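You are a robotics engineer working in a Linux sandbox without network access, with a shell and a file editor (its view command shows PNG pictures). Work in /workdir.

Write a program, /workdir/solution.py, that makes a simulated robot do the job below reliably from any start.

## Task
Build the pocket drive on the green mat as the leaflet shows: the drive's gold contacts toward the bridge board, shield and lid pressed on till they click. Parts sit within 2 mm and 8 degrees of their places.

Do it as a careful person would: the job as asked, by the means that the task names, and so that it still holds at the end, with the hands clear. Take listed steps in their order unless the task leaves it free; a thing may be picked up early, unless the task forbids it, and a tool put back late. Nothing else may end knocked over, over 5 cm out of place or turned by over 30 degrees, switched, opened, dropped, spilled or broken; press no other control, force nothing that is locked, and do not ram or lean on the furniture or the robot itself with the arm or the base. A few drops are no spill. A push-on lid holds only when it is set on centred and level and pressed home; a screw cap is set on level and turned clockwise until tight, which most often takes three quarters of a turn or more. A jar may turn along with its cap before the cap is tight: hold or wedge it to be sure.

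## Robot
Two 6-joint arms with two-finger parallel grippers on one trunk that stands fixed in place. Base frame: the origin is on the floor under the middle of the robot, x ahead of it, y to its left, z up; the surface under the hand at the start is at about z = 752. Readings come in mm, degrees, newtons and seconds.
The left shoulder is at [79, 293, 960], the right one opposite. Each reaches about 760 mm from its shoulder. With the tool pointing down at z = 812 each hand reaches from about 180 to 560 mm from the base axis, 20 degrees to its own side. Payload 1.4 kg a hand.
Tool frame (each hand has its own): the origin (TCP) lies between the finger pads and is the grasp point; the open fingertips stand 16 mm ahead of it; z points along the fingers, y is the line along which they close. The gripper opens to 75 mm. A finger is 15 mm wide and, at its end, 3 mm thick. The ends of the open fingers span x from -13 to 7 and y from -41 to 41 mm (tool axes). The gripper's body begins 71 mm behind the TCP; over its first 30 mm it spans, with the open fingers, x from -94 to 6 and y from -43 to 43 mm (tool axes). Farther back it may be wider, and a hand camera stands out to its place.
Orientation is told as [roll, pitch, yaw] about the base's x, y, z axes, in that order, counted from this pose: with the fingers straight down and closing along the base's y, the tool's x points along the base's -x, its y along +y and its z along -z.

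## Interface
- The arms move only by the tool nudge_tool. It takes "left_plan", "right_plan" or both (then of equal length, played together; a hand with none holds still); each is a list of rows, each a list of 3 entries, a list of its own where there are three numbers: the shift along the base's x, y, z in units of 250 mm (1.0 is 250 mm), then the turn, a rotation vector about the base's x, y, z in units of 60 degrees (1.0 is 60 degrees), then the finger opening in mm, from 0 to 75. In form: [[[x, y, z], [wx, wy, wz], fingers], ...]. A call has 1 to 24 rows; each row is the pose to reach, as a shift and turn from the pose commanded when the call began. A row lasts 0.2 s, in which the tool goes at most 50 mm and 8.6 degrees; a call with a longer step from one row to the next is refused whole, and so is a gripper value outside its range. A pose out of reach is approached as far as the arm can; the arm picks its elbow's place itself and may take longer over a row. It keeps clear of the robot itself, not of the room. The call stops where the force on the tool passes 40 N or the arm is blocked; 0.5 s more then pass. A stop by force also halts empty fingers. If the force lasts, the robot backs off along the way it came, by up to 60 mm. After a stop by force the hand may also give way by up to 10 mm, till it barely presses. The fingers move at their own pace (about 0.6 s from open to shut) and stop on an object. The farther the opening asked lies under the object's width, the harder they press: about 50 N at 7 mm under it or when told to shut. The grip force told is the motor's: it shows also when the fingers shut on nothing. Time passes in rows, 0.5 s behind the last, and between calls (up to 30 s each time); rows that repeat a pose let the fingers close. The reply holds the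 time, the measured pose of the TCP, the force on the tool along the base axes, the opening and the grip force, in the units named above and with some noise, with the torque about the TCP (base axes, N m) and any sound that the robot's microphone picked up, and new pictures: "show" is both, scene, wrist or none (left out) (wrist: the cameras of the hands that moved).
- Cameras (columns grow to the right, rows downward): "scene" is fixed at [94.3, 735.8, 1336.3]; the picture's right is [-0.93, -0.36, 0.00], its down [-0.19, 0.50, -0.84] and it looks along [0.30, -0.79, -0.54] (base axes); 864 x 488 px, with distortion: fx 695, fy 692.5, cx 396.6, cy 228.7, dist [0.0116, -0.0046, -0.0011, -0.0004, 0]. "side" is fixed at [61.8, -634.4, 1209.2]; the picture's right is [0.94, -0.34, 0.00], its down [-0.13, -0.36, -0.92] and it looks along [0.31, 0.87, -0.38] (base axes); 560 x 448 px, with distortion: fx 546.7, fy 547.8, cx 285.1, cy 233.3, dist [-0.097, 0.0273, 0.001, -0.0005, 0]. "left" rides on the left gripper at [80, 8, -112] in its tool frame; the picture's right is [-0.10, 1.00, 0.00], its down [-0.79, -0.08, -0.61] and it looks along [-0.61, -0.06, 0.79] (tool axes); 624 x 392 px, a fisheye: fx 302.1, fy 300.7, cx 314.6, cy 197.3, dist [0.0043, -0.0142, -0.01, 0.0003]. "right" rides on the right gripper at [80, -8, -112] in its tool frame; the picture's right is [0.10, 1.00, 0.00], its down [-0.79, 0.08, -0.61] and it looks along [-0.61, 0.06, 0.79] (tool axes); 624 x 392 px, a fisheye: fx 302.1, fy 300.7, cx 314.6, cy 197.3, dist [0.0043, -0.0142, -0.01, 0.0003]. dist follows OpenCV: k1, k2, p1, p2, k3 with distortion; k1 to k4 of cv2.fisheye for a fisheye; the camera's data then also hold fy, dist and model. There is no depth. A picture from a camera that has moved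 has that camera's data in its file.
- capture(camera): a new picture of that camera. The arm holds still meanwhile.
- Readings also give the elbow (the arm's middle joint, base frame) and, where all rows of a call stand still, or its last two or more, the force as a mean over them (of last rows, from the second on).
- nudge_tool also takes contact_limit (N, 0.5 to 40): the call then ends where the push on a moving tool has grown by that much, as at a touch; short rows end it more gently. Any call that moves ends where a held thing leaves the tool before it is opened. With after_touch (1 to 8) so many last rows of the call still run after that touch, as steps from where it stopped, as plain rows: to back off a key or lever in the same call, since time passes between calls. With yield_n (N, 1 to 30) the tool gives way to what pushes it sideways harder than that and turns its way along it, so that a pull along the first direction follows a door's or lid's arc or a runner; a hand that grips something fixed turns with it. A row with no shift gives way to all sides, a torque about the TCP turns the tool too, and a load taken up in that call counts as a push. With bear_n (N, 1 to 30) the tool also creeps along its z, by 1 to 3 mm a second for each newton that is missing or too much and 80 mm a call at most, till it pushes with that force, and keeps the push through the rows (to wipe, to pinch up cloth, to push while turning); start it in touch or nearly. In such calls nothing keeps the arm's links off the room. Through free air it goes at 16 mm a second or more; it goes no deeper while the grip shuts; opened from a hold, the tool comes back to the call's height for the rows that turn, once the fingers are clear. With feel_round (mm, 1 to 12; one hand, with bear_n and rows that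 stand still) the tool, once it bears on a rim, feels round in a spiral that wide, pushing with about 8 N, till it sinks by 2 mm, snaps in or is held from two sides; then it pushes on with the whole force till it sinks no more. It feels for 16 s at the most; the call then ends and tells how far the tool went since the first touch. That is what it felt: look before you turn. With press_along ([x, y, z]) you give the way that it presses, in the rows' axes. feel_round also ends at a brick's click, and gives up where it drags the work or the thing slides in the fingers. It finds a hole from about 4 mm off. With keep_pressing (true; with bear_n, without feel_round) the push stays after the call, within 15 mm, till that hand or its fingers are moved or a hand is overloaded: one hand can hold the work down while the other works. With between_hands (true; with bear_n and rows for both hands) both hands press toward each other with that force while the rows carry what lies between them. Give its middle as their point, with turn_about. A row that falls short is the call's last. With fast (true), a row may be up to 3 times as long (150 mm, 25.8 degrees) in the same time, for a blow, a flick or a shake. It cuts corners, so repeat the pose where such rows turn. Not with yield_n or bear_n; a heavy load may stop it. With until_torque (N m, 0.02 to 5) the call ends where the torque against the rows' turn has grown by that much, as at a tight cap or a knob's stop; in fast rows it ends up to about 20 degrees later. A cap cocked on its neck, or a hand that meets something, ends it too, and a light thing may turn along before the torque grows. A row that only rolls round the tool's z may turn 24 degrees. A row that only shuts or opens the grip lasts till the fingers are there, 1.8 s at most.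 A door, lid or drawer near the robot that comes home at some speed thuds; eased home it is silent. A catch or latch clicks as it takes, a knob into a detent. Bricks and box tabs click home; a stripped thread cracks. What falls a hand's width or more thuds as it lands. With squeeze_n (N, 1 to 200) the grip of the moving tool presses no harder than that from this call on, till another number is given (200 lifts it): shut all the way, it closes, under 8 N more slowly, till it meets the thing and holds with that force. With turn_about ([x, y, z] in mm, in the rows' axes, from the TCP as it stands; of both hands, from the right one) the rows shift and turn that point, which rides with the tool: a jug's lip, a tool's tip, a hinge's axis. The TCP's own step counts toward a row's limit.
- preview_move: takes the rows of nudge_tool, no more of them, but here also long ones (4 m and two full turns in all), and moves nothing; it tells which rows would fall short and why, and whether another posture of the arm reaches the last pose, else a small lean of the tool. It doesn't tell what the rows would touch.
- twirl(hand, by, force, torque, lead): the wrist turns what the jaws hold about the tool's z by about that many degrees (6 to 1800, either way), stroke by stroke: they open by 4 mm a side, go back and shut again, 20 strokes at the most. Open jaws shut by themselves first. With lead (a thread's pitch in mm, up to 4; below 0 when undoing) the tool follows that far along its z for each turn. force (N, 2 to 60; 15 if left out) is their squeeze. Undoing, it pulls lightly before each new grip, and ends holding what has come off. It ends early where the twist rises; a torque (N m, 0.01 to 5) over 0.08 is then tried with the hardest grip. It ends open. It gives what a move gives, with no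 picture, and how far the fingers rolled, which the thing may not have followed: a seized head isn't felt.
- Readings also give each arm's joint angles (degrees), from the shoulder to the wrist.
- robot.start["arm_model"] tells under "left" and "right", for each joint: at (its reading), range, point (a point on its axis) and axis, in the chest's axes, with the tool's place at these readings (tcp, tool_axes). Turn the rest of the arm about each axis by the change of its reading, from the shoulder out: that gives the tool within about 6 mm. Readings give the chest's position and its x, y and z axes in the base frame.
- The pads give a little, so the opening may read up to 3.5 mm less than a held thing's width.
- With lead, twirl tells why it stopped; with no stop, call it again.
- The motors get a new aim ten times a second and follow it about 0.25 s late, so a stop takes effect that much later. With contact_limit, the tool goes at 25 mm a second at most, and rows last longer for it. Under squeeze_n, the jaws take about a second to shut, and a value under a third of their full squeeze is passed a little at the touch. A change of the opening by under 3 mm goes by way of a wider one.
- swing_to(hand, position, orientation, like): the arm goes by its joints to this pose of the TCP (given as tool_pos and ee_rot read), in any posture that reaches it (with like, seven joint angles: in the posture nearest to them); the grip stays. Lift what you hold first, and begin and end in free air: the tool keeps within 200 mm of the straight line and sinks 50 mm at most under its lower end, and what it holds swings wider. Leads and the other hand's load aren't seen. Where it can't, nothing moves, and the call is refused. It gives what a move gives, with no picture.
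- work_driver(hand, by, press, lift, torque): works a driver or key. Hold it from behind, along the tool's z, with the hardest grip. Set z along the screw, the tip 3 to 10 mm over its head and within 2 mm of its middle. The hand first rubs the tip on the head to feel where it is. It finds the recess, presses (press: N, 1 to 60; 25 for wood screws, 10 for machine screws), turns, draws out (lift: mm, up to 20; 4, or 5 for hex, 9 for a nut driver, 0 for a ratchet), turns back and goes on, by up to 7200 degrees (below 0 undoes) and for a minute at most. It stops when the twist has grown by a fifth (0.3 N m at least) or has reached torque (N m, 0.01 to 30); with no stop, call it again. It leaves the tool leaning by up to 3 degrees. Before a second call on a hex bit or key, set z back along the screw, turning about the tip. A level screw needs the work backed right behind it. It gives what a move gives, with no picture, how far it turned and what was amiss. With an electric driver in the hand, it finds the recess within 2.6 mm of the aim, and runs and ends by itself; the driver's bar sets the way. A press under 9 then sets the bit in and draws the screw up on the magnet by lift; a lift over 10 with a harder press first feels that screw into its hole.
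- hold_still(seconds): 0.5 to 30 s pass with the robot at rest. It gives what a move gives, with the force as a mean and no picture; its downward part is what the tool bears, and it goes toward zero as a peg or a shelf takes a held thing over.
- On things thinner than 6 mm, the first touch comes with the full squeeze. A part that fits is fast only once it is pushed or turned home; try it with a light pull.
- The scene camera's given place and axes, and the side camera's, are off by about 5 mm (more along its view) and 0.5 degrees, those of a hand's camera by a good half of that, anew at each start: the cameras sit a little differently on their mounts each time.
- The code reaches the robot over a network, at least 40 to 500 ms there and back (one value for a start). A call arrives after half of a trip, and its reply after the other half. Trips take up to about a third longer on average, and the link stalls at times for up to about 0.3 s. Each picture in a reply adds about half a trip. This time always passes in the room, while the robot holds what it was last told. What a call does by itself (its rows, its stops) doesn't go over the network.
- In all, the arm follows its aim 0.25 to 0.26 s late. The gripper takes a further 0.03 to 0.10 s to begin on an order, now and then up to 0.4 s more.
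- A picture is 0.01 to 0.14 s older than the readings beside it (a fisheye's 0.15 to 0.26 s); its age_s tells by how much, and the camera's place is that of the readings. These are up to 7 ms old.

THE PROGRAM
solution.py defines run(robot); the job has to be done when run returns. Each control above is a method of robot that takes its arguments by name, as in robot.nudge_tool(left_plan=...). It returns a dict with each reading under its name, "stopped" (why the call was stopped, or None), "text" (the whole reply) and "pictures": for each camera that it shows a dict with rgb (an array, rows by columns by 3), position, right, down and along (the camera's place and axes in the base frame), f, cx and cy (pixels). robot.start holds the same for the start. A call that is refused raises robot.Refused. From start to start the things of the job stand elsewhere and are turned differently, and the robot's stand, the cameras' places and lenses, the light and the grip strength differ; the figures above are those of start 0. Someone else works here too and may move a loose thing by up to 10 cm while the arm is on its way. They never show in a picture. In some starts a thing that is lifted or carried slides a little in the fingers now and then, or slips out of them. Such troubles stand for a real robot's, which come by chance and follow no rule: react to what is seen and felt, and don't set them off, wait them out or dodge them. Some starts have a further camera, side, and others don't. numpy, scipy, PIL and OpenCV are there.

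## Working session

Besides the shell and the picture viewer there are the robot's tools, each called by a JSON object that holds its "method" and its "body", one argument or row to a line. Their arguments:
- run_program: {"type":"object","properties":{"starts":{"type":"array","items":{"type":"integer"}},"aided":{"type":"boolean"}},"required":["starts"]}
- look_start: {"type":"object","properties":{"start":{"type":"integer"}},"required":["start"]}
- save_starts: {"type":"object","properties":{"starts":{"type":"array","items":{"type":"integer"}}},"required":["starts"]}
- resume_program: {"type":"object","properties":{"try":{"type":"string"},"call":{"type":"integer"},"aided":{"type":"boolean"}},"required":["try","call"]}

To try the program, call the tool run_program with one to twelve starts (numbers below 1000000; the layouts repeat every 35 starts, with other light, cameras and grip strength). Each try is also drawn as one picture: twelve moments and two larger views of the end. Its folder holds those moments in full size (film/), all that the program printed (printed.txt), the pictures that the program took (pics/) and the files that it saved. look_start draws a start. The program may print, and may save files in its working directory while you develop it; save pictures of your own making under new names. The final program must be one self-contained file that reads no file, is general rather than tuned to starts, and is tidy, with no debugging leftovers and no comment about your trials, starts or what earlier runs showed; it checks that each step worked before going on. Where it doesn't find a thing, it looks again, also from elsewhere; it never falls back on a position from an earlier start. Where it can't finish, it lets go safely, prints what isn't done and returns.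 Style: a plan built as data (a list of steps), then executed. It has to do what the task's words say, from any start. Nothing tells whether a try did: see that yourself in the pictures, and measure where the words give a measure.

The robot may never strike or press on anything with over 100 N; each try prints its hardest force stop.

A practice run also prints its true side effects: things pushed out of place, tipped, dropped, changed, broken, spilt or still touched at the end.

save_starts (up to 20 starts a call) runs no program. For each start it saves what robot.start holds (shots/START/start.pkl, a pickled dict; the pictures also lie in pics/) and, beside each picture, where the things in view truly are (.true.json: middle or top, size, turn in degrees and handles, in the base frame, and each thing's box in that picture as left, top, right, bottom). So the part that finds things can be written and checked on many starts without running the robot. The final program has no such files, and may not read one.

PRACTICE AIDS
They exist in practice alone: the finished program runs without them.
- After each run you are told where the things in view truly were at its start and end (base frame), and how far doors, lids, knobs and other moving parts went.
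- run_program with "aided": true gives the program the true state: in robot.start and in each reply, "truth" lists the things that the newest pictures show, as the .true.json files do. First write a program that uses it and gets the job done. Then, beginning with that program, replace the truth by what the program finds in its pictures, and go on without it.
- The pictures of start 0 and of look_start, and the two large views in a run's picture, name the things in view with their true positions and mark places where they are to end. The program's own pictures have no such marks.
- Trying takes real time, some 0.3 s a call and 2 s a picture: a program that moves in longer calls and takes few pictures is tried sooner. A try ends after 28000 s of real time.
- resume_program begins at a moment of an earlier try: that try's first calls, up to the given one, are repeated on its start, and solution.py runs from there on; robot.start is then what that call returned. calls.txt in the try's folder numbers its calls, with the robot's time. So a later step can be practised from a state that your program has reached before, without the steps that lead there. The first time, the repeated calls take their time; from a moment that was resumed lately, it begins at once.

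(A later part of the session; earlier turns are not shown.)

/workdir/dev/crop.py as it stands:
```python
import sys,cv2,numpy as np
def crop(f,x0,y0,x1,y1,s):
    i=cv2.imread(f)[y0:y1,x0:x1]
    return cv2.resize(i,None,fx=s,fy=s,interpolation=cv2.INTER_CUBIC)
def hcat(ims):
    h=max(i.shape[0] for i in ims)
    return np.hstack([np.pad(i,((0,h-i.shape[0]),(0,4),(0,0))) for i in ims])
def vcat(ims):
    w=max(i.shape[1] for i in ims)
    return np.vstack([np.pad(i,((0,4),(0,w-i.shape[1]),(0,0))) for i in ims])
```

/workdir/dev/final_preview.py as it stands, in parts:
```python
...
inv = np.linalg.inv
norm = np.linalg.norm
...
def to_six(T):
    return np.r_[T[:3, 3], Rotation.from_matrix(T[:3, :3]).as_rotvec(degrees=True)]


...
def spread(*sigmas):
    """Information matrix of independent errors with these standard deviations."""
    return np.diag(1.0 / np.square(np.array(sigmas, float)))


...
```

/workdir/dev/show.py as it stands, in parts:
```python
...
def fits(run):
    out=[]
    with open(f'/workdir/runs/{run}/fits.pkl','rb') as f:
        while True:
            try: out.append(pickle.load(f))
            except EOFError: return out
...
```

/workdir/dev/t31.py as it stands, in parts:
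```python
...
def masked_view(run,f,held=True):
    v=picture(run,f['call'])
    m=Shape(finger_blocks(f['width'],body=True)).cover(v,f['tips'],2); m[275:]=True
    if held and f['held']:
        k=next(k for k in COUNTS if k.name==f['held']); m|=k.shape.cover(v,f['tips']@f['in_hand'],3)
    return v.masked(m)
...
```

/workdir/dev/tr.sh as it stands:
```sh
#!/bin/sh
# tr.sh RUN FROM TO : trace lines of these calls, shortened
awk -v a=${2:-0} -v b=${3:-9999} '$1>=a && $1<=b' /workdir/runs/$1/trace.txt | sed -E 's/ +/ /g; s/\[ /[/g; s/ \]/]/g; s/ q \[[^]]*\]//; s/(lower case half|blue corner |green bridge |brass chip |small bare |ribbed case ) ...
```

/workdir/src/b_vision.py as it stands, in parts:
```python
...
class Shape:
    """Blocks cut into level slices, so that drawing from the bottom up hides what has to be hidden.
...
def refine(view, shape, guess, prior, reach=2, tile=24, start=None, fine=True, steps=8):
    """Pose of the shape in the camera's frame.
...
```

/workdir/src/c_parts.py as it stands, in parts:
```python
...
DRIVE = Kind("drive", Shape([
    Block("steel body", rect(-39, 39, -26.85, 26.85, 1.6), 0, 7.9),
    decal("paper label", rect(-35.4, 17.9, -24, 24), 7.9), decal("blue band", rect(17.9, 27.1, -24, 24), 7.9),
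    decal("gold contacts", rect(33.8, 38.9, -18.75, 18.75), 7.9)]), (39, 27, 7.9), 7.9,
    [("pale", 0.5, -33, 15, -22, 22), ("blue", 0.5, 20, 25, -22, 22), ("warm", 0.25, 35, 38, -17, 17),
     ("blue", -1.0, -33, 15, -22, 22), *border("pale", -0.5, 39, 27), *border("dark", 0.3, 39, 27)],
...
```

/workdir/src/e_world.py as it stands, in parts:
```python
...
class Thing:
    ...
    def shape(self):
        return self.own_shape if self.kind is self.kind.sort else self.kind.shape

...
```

View /workdir/view/s1.png

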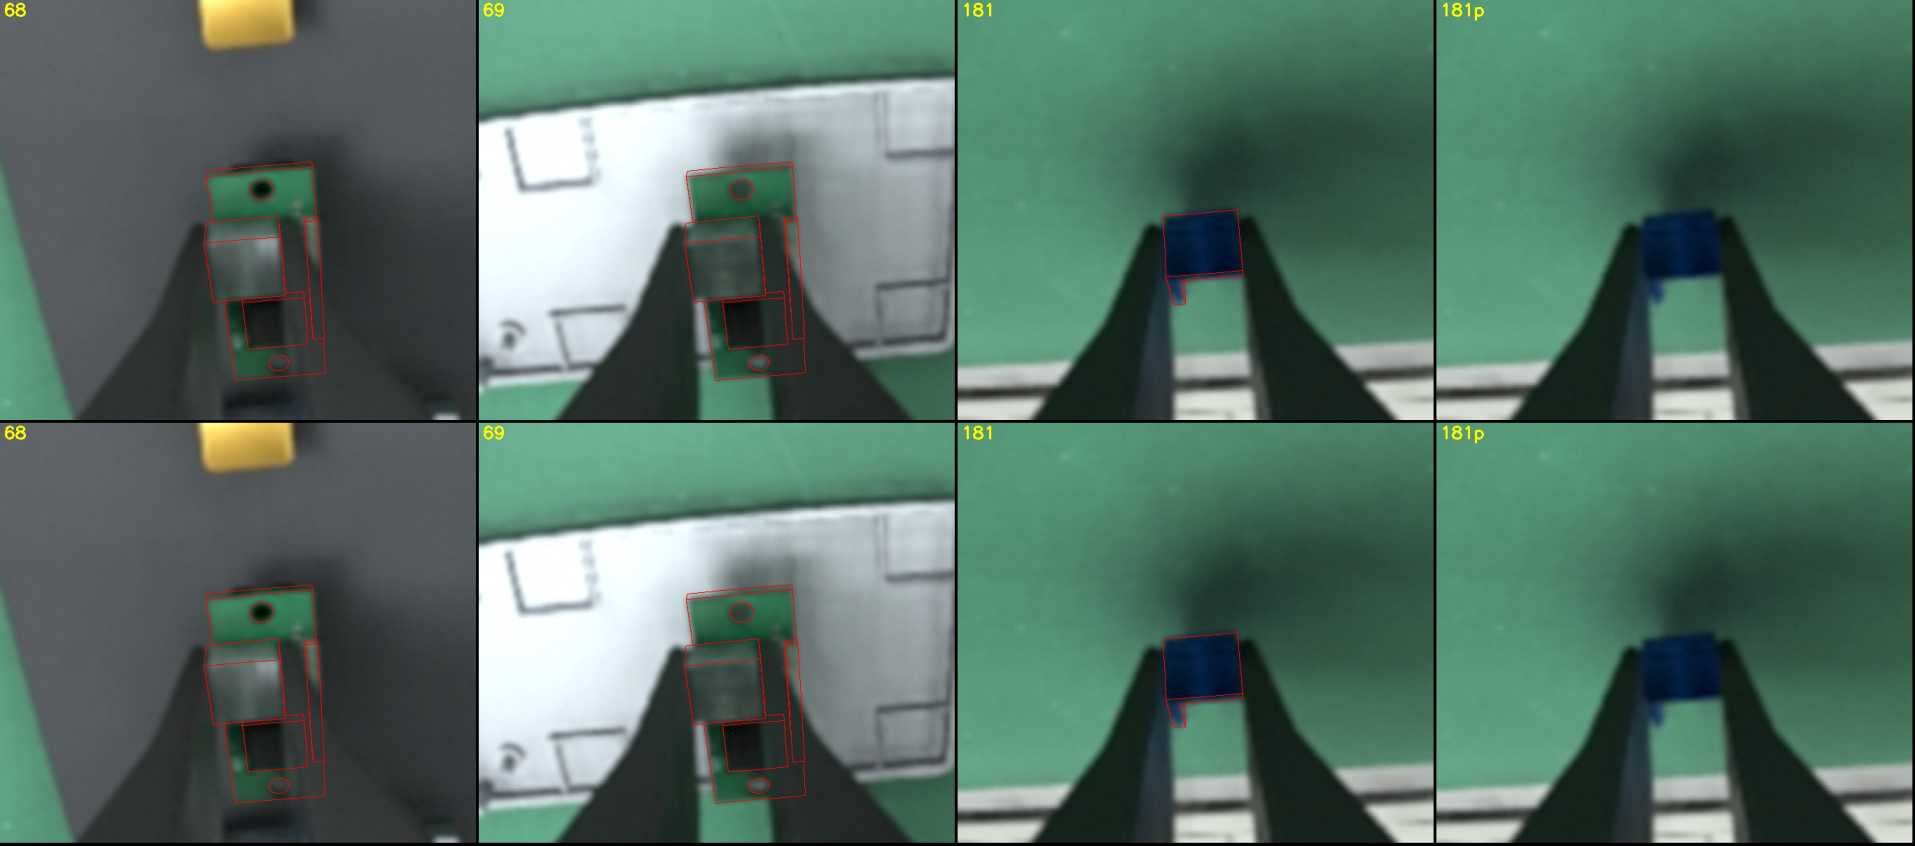

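```bash
cd /workdir/dev; S=4 BOX="(230,80,400,230)" C=3 python show.py 029_start124 94 94p 98p; cd ..;  W=150 V="found|identify|update|view" dev/tr.sh 029_start124 98 106; W=150 V="found|identify|update" dev/tr.sh 029_start128 102 107;  W=150 V="found|identify" dev/tr.sh 029_start128 155 160
```

```text
98 . l 305.20 [346.7 81.7 780.9 29.9] miss [0.2 1.1 0.9] F [-0.7 0.2 1.3] w 1.20 29.90 PIC 
98 held bumper [0.48 -0.16 0. -0. -0. -0.09] 0.20 0.15
99 . l 307.40 [346.6 81.3 759.2 29.9] miss [0.2 1.1 1.9] F [-0.2 0.7 5.4] w 1.20 29.40 
100 . l 308.30 [346.4 81.1 758.8 29.9] miss [-0. 0.9 3.6] F [-0.7 2.1 7.7] w 1.20 29.20 
101 . l 310.50 [345.8 80.5 759. 29.8] miss [-0.6 0.3 0.8] F [-0.8 0.3 1.3] w 10.20 0.10 
102 . l 311.80 [345.5 80.8 774.5 29.9] miss [-0.8 0.9 -1.7] F [1.5 0.6 -2.4] w 10.20 0.00 
102 ===== find the parts
102 ===== stand up parts that fell or sit askew
103 . l 315.70 [374.7 60.5 810.9 -30.] miss [-0.3 -0.2 1.3] F [-0.2 -0.3 1.7] w 74.90 0.10 PIC 
103 search bumper (0 0 1) [359. 81. 752.] True (0.25 1.00 True)
103 search bumper (-0.00 -1.00 -0.00) [359. 81. 752.] True (0.37 1.00 True)
103 search bumper (-1.00 -0.00 -0.00) [359. 81. 752.] True (0.33 1.00 True)
103 search bumper (0.00 -0.00 -1.00) [359. 81. 752.] True (0.44 1.00 True)
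103 search bumper (0.74 0.00 -0.67) [359. 81. 752.] True (0.72 1.00 True)
104 . l 324.10 [374.4 93.7 790.2 59.9] miss [-0.2 -0.5 1.4] F [0. -0.7 1.3] w 74.90 0.00 PIC 
105 . l 330.70 [335.9 89.8 800.6 -97.1] miss [-0.2 0.6 -0.4] F [-0.2 -0.4 0.2] w 74.90 0.10 
106 . l 333.40 [341.7 67.3 790. -120.1] miss [0.7 0.7 1.4] F [0.4 0.2 -1.1] w 74.90 0.20 PIC 
106 examined bumper 0 ((0 [0.25 0.29 0.35]) (2 [0.34 0.4 0.52]) (1 [0.37 0.45 0.51]) (3 [0.44 0.7 0.76])) [357.67 80.62 752. -0. -0. 30.19]
106 truth bumper 673,206 y-128 t0 z0 | bumper 358,80 y30 t0 z0 | bumper in 23.9,22.6 y-1 t0 z2 | bumper in -45.4,23.2 y90 t0 z2
106 ===== bring the case within reach
106 ===== bridge board onto its pins
106 ===== check the bridge board
102 . l 322.40 [357.3 157.4 781.7 -111.6] miss [-0.4 -0.4 1.9] F [-0.2 0.5 1.1] w 75.20 0.00 PIC 
102 pick bumper [356.99 162.76 752. -0. 0. -22.03] moved 3.32 0.38
102 truth bumper in -45.6,23.7 y89 t0 z2 | bumper in 24.3,-22.5 y-90 t0 z2 | bumper in 24.5,23.8 y-1 t0 z2 | bumper 354,163 y-22 t0 z0
102 move left bumper [5.5 -3.8 6.6 -0. -0. -90.] [350. -36. 752. 0. 0. 0.] 9.18 False
103 . l 327.20 [361.4 158.6 780.1 -111.9] miss [0.5 1.4 0.8] F [0.2 0.7 0.4] w 75.20 0.00 PIC 
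103 pick bumper [357.94 161.01 752. -0. 0. -22.29] moved 1.99 0.26
103 truth bumper in -45.6,23.7 y89 t0 z2 | bumper in 24.3,-22.5 y-90 t0 z2 | bumper in 24.5,23.8 y-1 t0 z2 | bumper 354,163 y-22 t0 z0
104 . l 329.00 [361.6 158.5 779.4 -111.9] miss [-1. 2.1 -1.] F [2.5 -0.6 -0.8] w 14.20 0.10 
105 . l 331.20 [362.1 155.3 760.4 -112.1] miss [0.7 0.4 2.2] F [0.1 0.9 0.8] w 14.20 0.20 
106 . l 333.60 [361.7 155.8 759.8 -112.3] miss [0.4 0.9 2.] F [0. 0.4 1.] w 14.20 0.00 
107 . l 335.30 [361.6 155.8 759.8 -112.3] miss [0.3 0.9 2.] F [0.2 0.9 1.2] w 0.00 43.00 
107 gripped [-0.34 -0.1 1.15 0.14 0.07 -0.03] 0.00 2.05
107 TROUBLE the fingers did not close on the bumper as they should 
155 . r 487.30 [303.2 -380.6 948.4 -1.] miss [1.2 -1.6 -0.9] F [2.4 0. 0.4] w 74.60 0.20 
156 . l 492.60 [448.7 74.9 790.7 -84.5] miss [0.7 -0.1 0.5] F [0.3 -0.5 0.4] w 75.20 0.10 PIC 
156 update drive [-3.12 1.24 6.81 -0.45 1.19 0.1] 65.80 0.29 1.00
156 update drive [-3.12 1.24 6.81 -0.45 1.19 0.1] 18.96 0.29 1.00
156 pick drive [448.22 74.7 766.07 0.01 -0.03 -84.57] moved 0.56 0.12
156 truth drive 446,76 y-85 t0 z14
156 move left drive [0. 0. 2.8 0. 0. 0.] [296. -54. 752. 0. 0. -30.] 8.08 False
157 . l 497.00 [448.3 74.2 792. -84.8] miss [0.3 -0.6 1.7] F [-0.4 -1.3 0.9] w 75.20 0.00 PIC 
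157 update drive [-1.38 -0.13 3.37 -0.72 0.84 -0.16] 23.95 0.30 1.00
157 pick drive [447.7 74.95 766.12 0.01 -0.03 -84.52] moved 0.58 0.05
157 truth drive 446,76 y-85 t0 z14
158 . l 498.80 [448.1 75.2 791. -84.6] miss [0.3 -0.4 0.3] F [-2.9 1.7 -0.6] w 66.00 0.10 
159 . l 500.90 [447.6 75.1 770.2 -84.7] miss [0.2 -0.2 1.7] F [-0.7 1. 0.5] w 66.00 0.00 
160 . l 504.30 [447.2 75.7 768.9 -84.4] miss [-0.3 0.4 0.3] F [-0.3 0.2 -0.4] w 1.00 0.10 
160 gripped [-0.83 -0.43 -0.05 0.03 0.07 0.15] 1.00 53.70
160 TROUBLE the fingers did not close on the drive as they should 
```

View /workdir/view/s1.png

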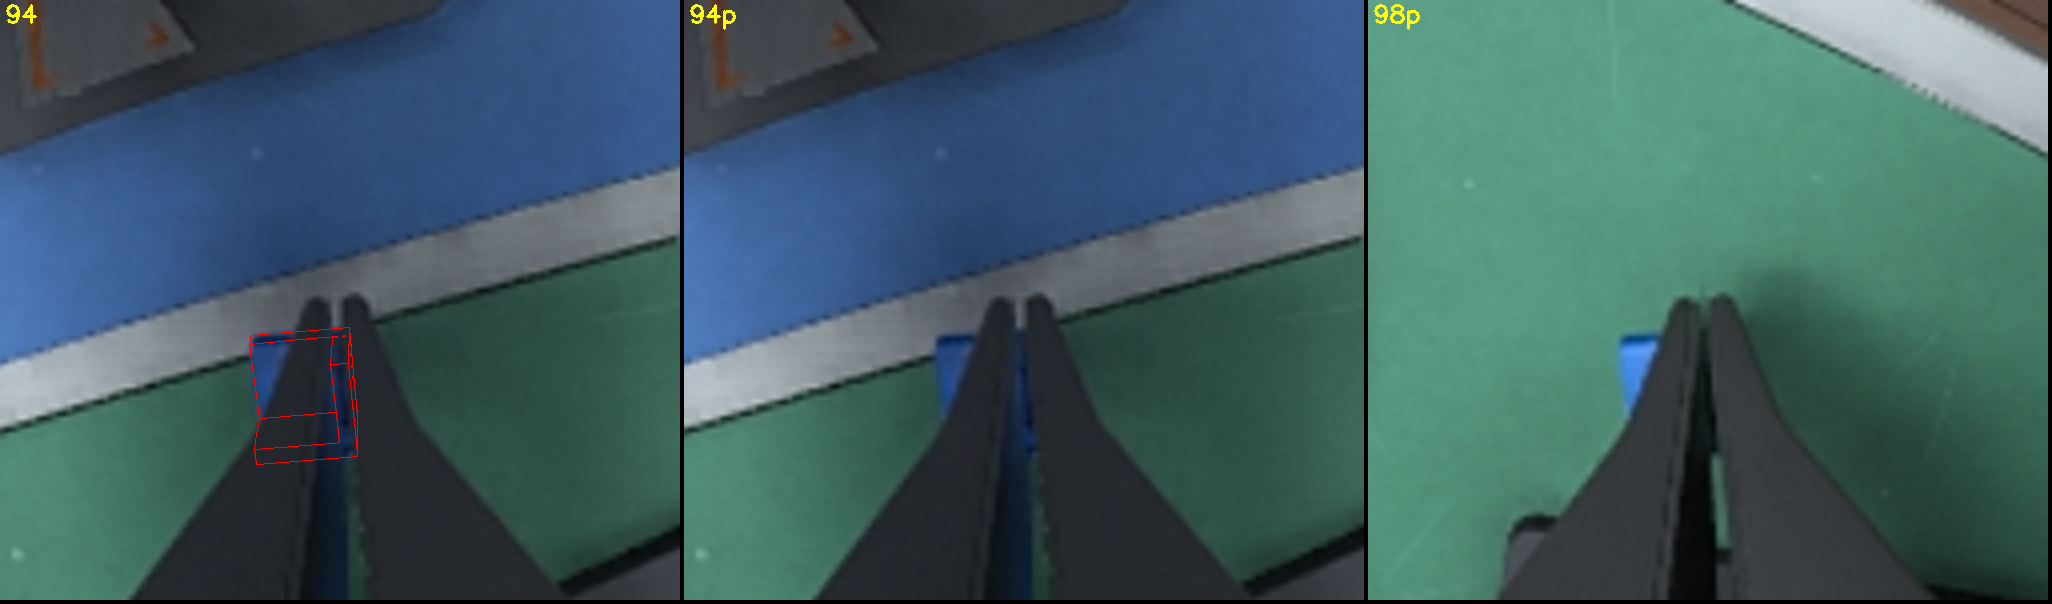

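```bash
cd /workdir; W=130 V="found|identify|board end|truth|=====" dev/tr.sh 029_start128 0 22 | grep -E "PIC|update|tips|not meas" | cut -c1-100; echo; W=130 V="found|identify|board end|truth|=====" dev/tr.sh 029_start128 98 175 | awk '/^[0-9]+ \. /{arm=$3} arm=="l" && /update|examined|gripped|TROUBLE/' | cut -c1-120
```

```text
0 tips left [-3.04 -0.4 2.23 0.09 -0.01 0.2] 0.37
0 tips right [-2.17 -1.08 -0.53 0.03 0.03 -0.07] 0.27
2 . r 10.10 [433.7 -84.8 855.5 29.9] miss [0.1 0. 1.] F [1.1 1. 1.] w 75.30 0.10 PIC 
2 tips right [-2.33 -0.97 0.02 0.2 0.01 -0.04] 0.39
2 update case [-0. 0. 0.99 -0.85 -1.07 -0.] 0.26 0.30 1.00
2 update bumper [0. -0. 3.82 0.43 1.99 -0.] 2.05 0.40 1.00
3 . r 20.10 [258.3 -235.6 855. 15.1] miss [-0.9 -1.3 1.2] F [-0.4 0.1 1.5] w 75.30 0.00 PIC 
3 tips right [-2.04 -1.1 -0.84 0.13 0.01 0.06] 0.32
3 update lid [0. -0. -5.7 -1.47 0.04 -0.] 4.59 0.17 0.76
4 . r 26.00 [394.3 -264.3 806.4 -75.1] miss [-0.4 -1. 1.] F [0.4 -1. 1.1] w 75.30 0.20 PIC 
4 tips right [-2.18 -1.09 -0.41 0.07 0.04 0.03] 0.40
4 update lid [0.71 2.83 -0.77 0.05 0.18 -0.04] 0.46 0.37 0.77
4 update bumper [0. 0. -0.39 0.15 0.85 0.] 0.57 0.23 1.00
5 . r 32.40 [445.9 -81. 806.6 30.2] miss [0.1 -0.3 1.2] F [0.7 -0.4 0.6] w 75.30 0.10 PIC 
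5 tips right [-2.07 -1.11 -0.69 0.06 -0.02 0.02] 0.44
5 update case [-1.46 -0.15 -0.04 -0.59 0.35 0.07] 2.21 0.35 0.90
8 . l 42.20 [418.3 84.1 857.4 -29.9] miss [-0.7 -0.4 -0.3] F [1. -0.3 0.5] w 75.20 0.20 PIC 
8 tips left [-2.94 -0.3 2.26 0.06 -0.08 0.07] 0.27
8 update drive [0. -0. 6.51 3.12 -3.53 0.] 2.38 0.26 1.00
9 . l 46.30 [445. 60.3 869.2 -60.1] miss [-0.3 1.3 -2.] F [3.5 -2.9 0.7] w 75.20 0.00 PIC 
9 tips left [-2.98 -0.31 2.35 0.14 -0.04 0.17] 0.39
9 update drive [0.88 1.55 0.11 0.21 -0.71 -0.1] 1.06 0.28 1.00
10 . l 52.00 [473.9 79. 825.6 29.7] miss [0.2 1.1 1.7] F [0.1 0.3 1.1] w 75.20 0.20 PIC 
10 tips left [-3.03 -0.28 2.52 0.14 -0.09 0.14] 0.30
10 update drive [4.94 1.72 -1.9 0.3 -0.48 -0.15] 4.17 0.25 1.00
10 update bumper [0. 0. 0.31 -0.18 1.23 -0.] 1.52 0.23 1.00
12 . l 61.40 [397.3 -97.5 809.9 -164.8] miss [-0.5 0.1 1.5] F [-0.2 0.3 1.3] w 75.20 0.00 PIC 
12 tips left [-2.89 -0.27 1.95 0.1 -0.02 0.06] 0.39
12 update case [2.49 -6.7 0.56 0.01 -0.19 -0.77] 1.62 0.38 0.67
14 . l 70.20 [299.5 -131.1 808.7 14.6] miss [-0.1 -0.4 0.9] F [0.4 -0.9 0.5] w 75.20 0.00 PIC 
14 update bumper [0. -0. 0.59 -0.4 0.76 -0.] 0.66 0.29 1.00
17 . r 85.30 [370.5 63. 794.2 5.4] miss [0.2 -1. 2.5] F [-0.6 -0.9 1.] w 75.30 0.10 PIC 
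17 update case [0.27 2.07 -1.29 0.3 -0.02 -0.08] 1.76 0.18 0.99
17 update drive [-0.27 -0.83 -0.76 0.67 -0.09 0.12] 2.89 0.28 1.00
17 update bridge board [0.03 0.65 -1.68 0.71 0.36 0.1] 1.77 0.23 1.00
22 . r 94.90 [370. 62.7 782. 5.6] miss [0.5 -1.8 -1.3] F [-2. -1.1 -0.8] w 11.30 27.50 PIC 

102 update drive [-10.34 -1.79 7.66 0.07 0.66 0.23] 18.77 0.33 0.79
102 update bumper [8.7 -7.21 -6.08 -1.33 -0.49 -0.47] 132.01 0.36 1.00
102 update bumper [8.7 -7.21 -6.08 -1.33 -0.49 -0.47] 11.89 0.36 1.00
103 update bumper [1. -3.98 -5.12 -1.29 0.16 -0.31] 6.65 0.35 1.00
107 gripped [-0.34 -0.1 1.15 0.14 0.07 -0.03] 0.00 2.05
107 TROUBLE the fingers did not close on the bumper as they should 
110 update drive [1.46 0.32 -1.85 0.38 1.65 0.42] 18.38 0.29 0.99
111 update drive [0.7 2.65 -4.22 0.77 0.06 0.06] 20.16 0.30 0.81
113 update drive [1.65 1.15 -0.8 -0.34 -0.67 -0.22] 4.22 0.45 1.00
113 examined bumper 0 ((0 [0.47 0.33 0.46]) (1 [0.59 0.38 0.57]) (2 [0.52 0.53 0.51]) (3 [0.59 0.79 0.74])) [356.4 161.0
114 update case [-0.31 -0.93 0.11 0.57 -0.07 -0.34] 2.81 0.38 0.68
121 update drive [-0.58 1.74 -2.68 0.72 -0.27 0.16] 13.07 0.28 1.00
121 update bumper [-2.61 1.51 -1.21 0.29 0.8 0.19] 1.73 0.34 1.00
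124 gripped [1.18 -0.4 -0.49 -0.02 -0.03 0.08] 1.30 2.05
156 update drive [-3.12 1.24 6.81 -0.45 1.19 0.1] 65.80 0.29 1.00
156 update drive [-3.12 1.24 6.81 -0.45 1.19 0.1] 18.96 0.29 1.00
157 update drive [-1.38 -0.13 3.37 -0.72 0.84 -0.16] 23.95 0.30 1.00
160 gripped [-0.83 -0.43 -0.05 0.03 0.07 0.15] 1.00 53.70
160 TROUBLE the fingers did not close on the drive as they should 
164 update case [-1.42 0.05 1.33 -0.44 0.84 -0.37] 6.43 0.28 0.63
165 examined drive 0 ((0 [0.26 0.26 0.33])) [446.9 74.09 764.95 -0.81 0.06 -84.81]
```

```bash
cd /workdir/dev; S=3 BOX="(150,20,480,250)" C=2 python show.py 029_start128 156 156p 102 102p
```

```text
(no output)
```

View /workdir/view/s1.png

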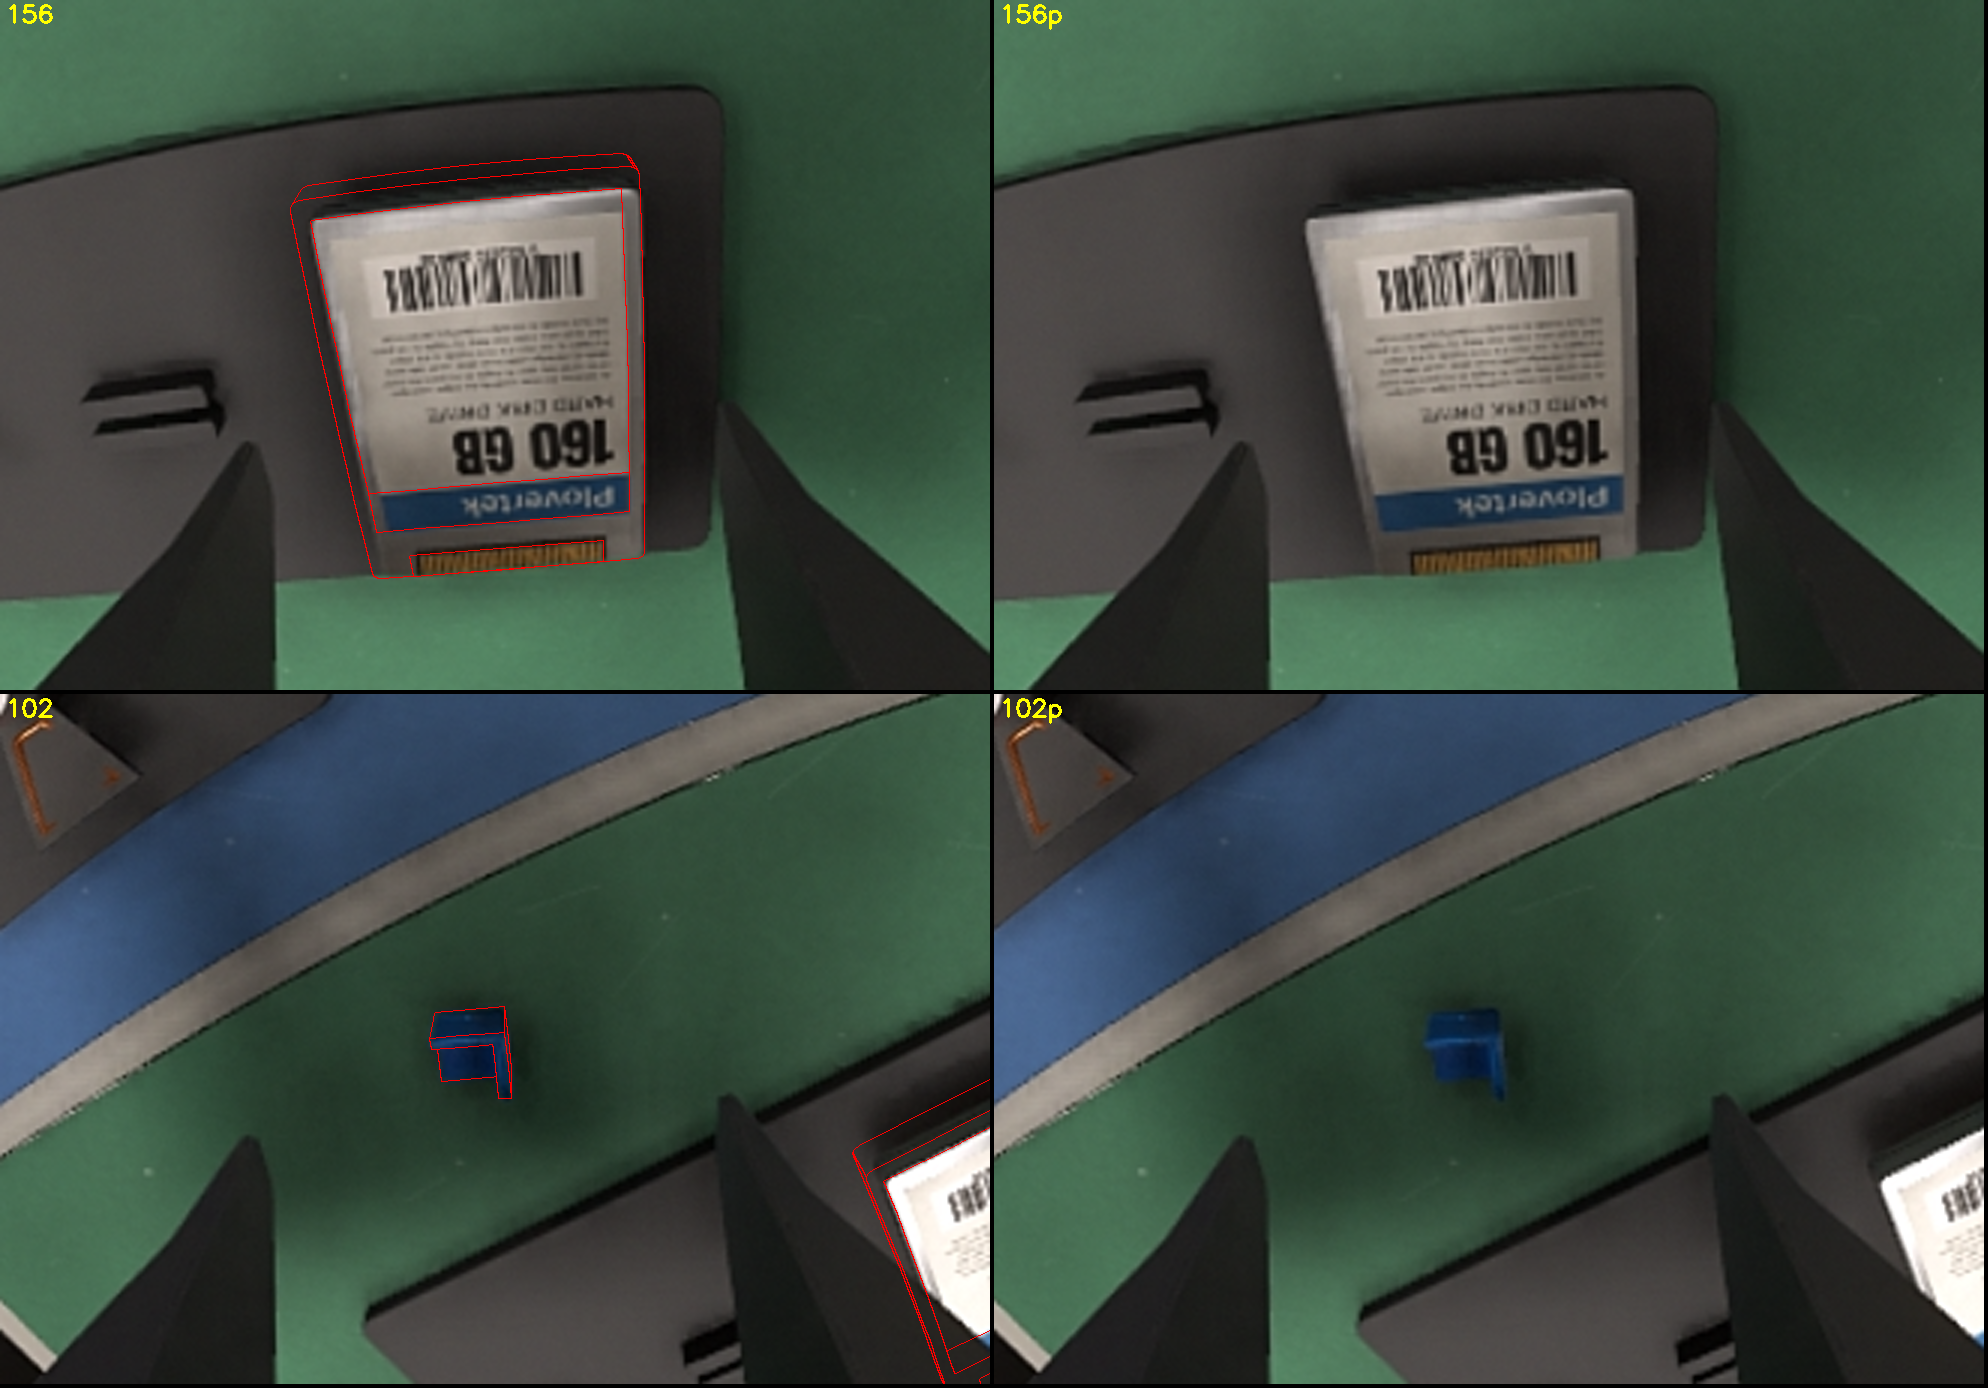

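```bash
cd /workdir/dev; cat t31.py | head -40; cat lib.py | head -30
```

```text
from show import *
def calls(run):
    out={}
    with open(f'/workdir/runs/{run}/calls.pkl','rb') as f:
        while True:
            try: c=pickle.load(f); out[c['call']]=c
            except EOFError: return out
def masked_view(run,f,held=True):
    v=picture(run,f['call'])
    m=Shape(finger_blocks(f['width'],body=True)).cover(v,f['tips'],2); m[275:]=True
    if held and f['held']:
        k=next(k for k in COUNTS if k.name==f['held']); m|=k.shape.cover(v,f['tips']@f['in_hand'],3)
    return v.masked(m)
FITTINGS=Shape(CASE.shape.blocks[2:]); INSIDE=Shape([decal('floor',rect(-50,50,-27,27),FLOOR)])
def evidence(view,T):
    view=view.masked(~INSIDE.cover(view,T))
    fs=[refine(view,FITTINGS,T@flat(0,0,0,a),spread(.7,.7,.7,.3,.3,.5),reach=1,steps=3) for a in (0,180)]
    return fs
if __name__=='__main__':
  for run in ('013_start0','013_start2','013_start31','014_start0','014_start2','014_start31'):
    C=calls(run); n=0
    for f in fits(run):
        if f['tag'] in('measure case','hunt case') and f['T'] is not None and len(f['blocks'])==len(CASE.shape.blocks) and f['misfit']<0.5 and not(run.startswith('013') and f['call']>18):
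            tr=[t for t in C[f['call']]['reply'].get('truth',[]) if t['name']=='lower case half']
            if not tr: continue
            ok=abs(wrap(yaw_of(f['camera']@f['T'])-tr[0]['yaw']))<90
            t=time.time(); fs=evidence(masked_view(run,f),f['T'])
            if not ok: fs=fs[::-1]
            print(run,f['call'],'ok' if ok else 'FLIP',int(norm(f['T'][:3,3])),[x and (round(x.misfit,2),int(x.explained/1000),round(x.seen,2)) for x in fs],round(time.time()-t,2))
import sys,os,glob,pickle,json,time
os.environ.setdefault('OPENBLAS_NUM_THREADS','1')
for _f in sorted(glob.glob('/workdir/src/[a-z]_*.py')): exec(compile(open(_f).read(),_f,'exec'))
sys.path.insert(0,'/workdir/dev')
from crop import hcat,vcat
def loadpic(path):
    path=path[:-4] if path.endswith('.png') else path
    d=json.load(open(path+'.json')); d['rgb']=cv2.imread(path+'.png')[...,::-1]
    return View(d)
def overlay(view,items,s=5,pad=10,box=None,plain=False):
    px=np.vstack([view.project(carry(T,sh.points)) for sh,T in items])
    lo=np.maximum(px.min(0)-pad,0).astype(int); hi=np.minimum(px.max(0)+pad,(view.width,view.height)).astype(int)
    if box is not None: lo,hi=np.array(box[:2]),np.array(box[2:])
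    im=cv2.resize(view.rgb[lo[1]:hi[1],lo[0]:hi[0],::-1],None,fx=s,fy=s,interpolation=cv2.INTER_CUBIC)
    if plain: return im
    for sh,T in items:
        c,o=sh.draw(view,T,np.r_[lo,hi-lo],s); l=sh.label[o][c]
        e=np.zeros(l.shape,bool); e[:-1]|=l[1:]!=l[:-1]; e[:,:-1]|=l[:,1:]!=l[:,:-1]
        im[e]=(0,0,255)
    return im
def rectify(view,T,x0,x1,y0,y1,z,s):
    X,Y=np.meshgrid(np.arange(x0,x1,1/s)+.5/s,np.arange(y1,y0,-1/s)-.5/s)
    px=view.project(carry(T,np.dstack([X,Y,np.full_like(X,z)]))).astype(np.float32)
    return cv2.remap(view.rgb[...,::-1],px[...,0],px[...,1],cv2.INTER_CUBIC)
np.set_printoptions(suppress=True,precision=2,linewidth=170)
```

```bash
cd /workdir/dev; cat > t91.py <<'EOF'
from t31 import *
BARE=Shape([b for b in DRIVE.shape.blocks if 'paper' not in b.name])
run=sys.argv[1]
for f in fits(run):
    if f['tag'] in ('measure drive','hunt drive') and f['T'] is not None:
        v=masked_view(run,f); g=f['guess']; prior=spread(4,4,4,1.5,1.5,2)
        a=refine(v,DRIVE.shape,g,prior,2,start=f['T'])
        b=refine(v,BARE,g,prior,8)
        c=refine(v,DRIVE.shape,g,prior,0,start=b.T)
        print(f['call'],f['arm'][0],int(norm(g[:3,3])),*[f"| {to_six(inv(g)@x.T)[:3].round(1)} {x.misfit:.2f} {x.explained/1e3:.0f}" for x in (a,b,c)])
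EOF
python t91.py 029_start128
```

```text
8 l 240 | [ 0.   0.  -0.1] 0.26 35527 | [ 0.1 -0.1 -0.3] 0.38 22659 | [-0.  -0.   0.1] 0.26 35366
9 l 239 | [0.9 1.6 0.1] 0.28 33301 | [1.  1.5 0.1] 0.39 21704 | [ 0.9  1.6 -0. ] 0.28 33134
10 l 192 | [ 4.9  1.7 -1.9] 0.25 56816 | [ 5.   1.5 -1.8] 0.37 33211 | [ 4.9  1.7 -1.8] 0.25 56920
17 r 221 | [-0.2 -0.7 -0.9] 0.27 15808 | [-0.2 -1.3 -0.9] 0.35 10325 | [-0.3 -0.8 -0.8] 0.27 15784
60 r 225 | [-1.1 -1.2  2. ] 0.27 21157 | [-0.9 -1.1  1. ] 0.39 12190 | [-1.  -1.2  2. ] 0.27 20933
102 l 213 | [-10.3  -1.8   7.6] 0.33 32963 | [ 3.   2.8 -2.5] 0.38 26691 | [ 2.5  2.8 -2.1] 0.26 46522
110 l 245 | [ 1.6  0.4 -2. ] 0.29 34232 | [ 4.4  2.2 -5.6] 0.41 20380 | [ 1.8  0.6 -2.2] 0.28 34421
111 l 179 | [ 0.7  2.7 -4.3] 0.30 45462 | [ 0.8  2.1 -4.4] 0.41 24533 | [ 0.7  2.8 -4.3] 0.30 45307
113 l 208 | [ 3.4  1.5 -1.8] 0.45 25977 | [ 6.3  1.7 -2.6] 0.46 20308 | [ 6.   1.7 -2.4] 0.30 39923
121 l 189 | [-0.6  1.8 -2.7] 0.28 53387 | [-0.5  1.4 -2.8] 0.41 30854 | [-0.6  1.8 -2.8] 0.29 53187
156 l 169 | [-3.1  1.2  6.8] 0.29 23770 | [ 2.9  2.  -1.1] 0.27 19427 | [ 2.9  1.9 -1.2] 0.23 33734
157 l 173 | [-1.6 -0.1  3.7] 0.30 23381 | [ 4.7  0.5 -4.8] 0.28 18974 | [ 4.6  0.5 -4.8] 0.24 32248
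173 r 183 | [-1.   0.8 -0.1] 0.36 17230 | [-1.   0.8 -0.3] 0.45 11968 | [-1.   0.8 -0.1] 0.35 17261
184 r 166 | [ 1.4  0.1 -0.9] 0.24 32843 | [ 1.4  0.1 -0.7] 0.32 16258 | [ 1.4  0.1 -0.9] 0.24 32913
```

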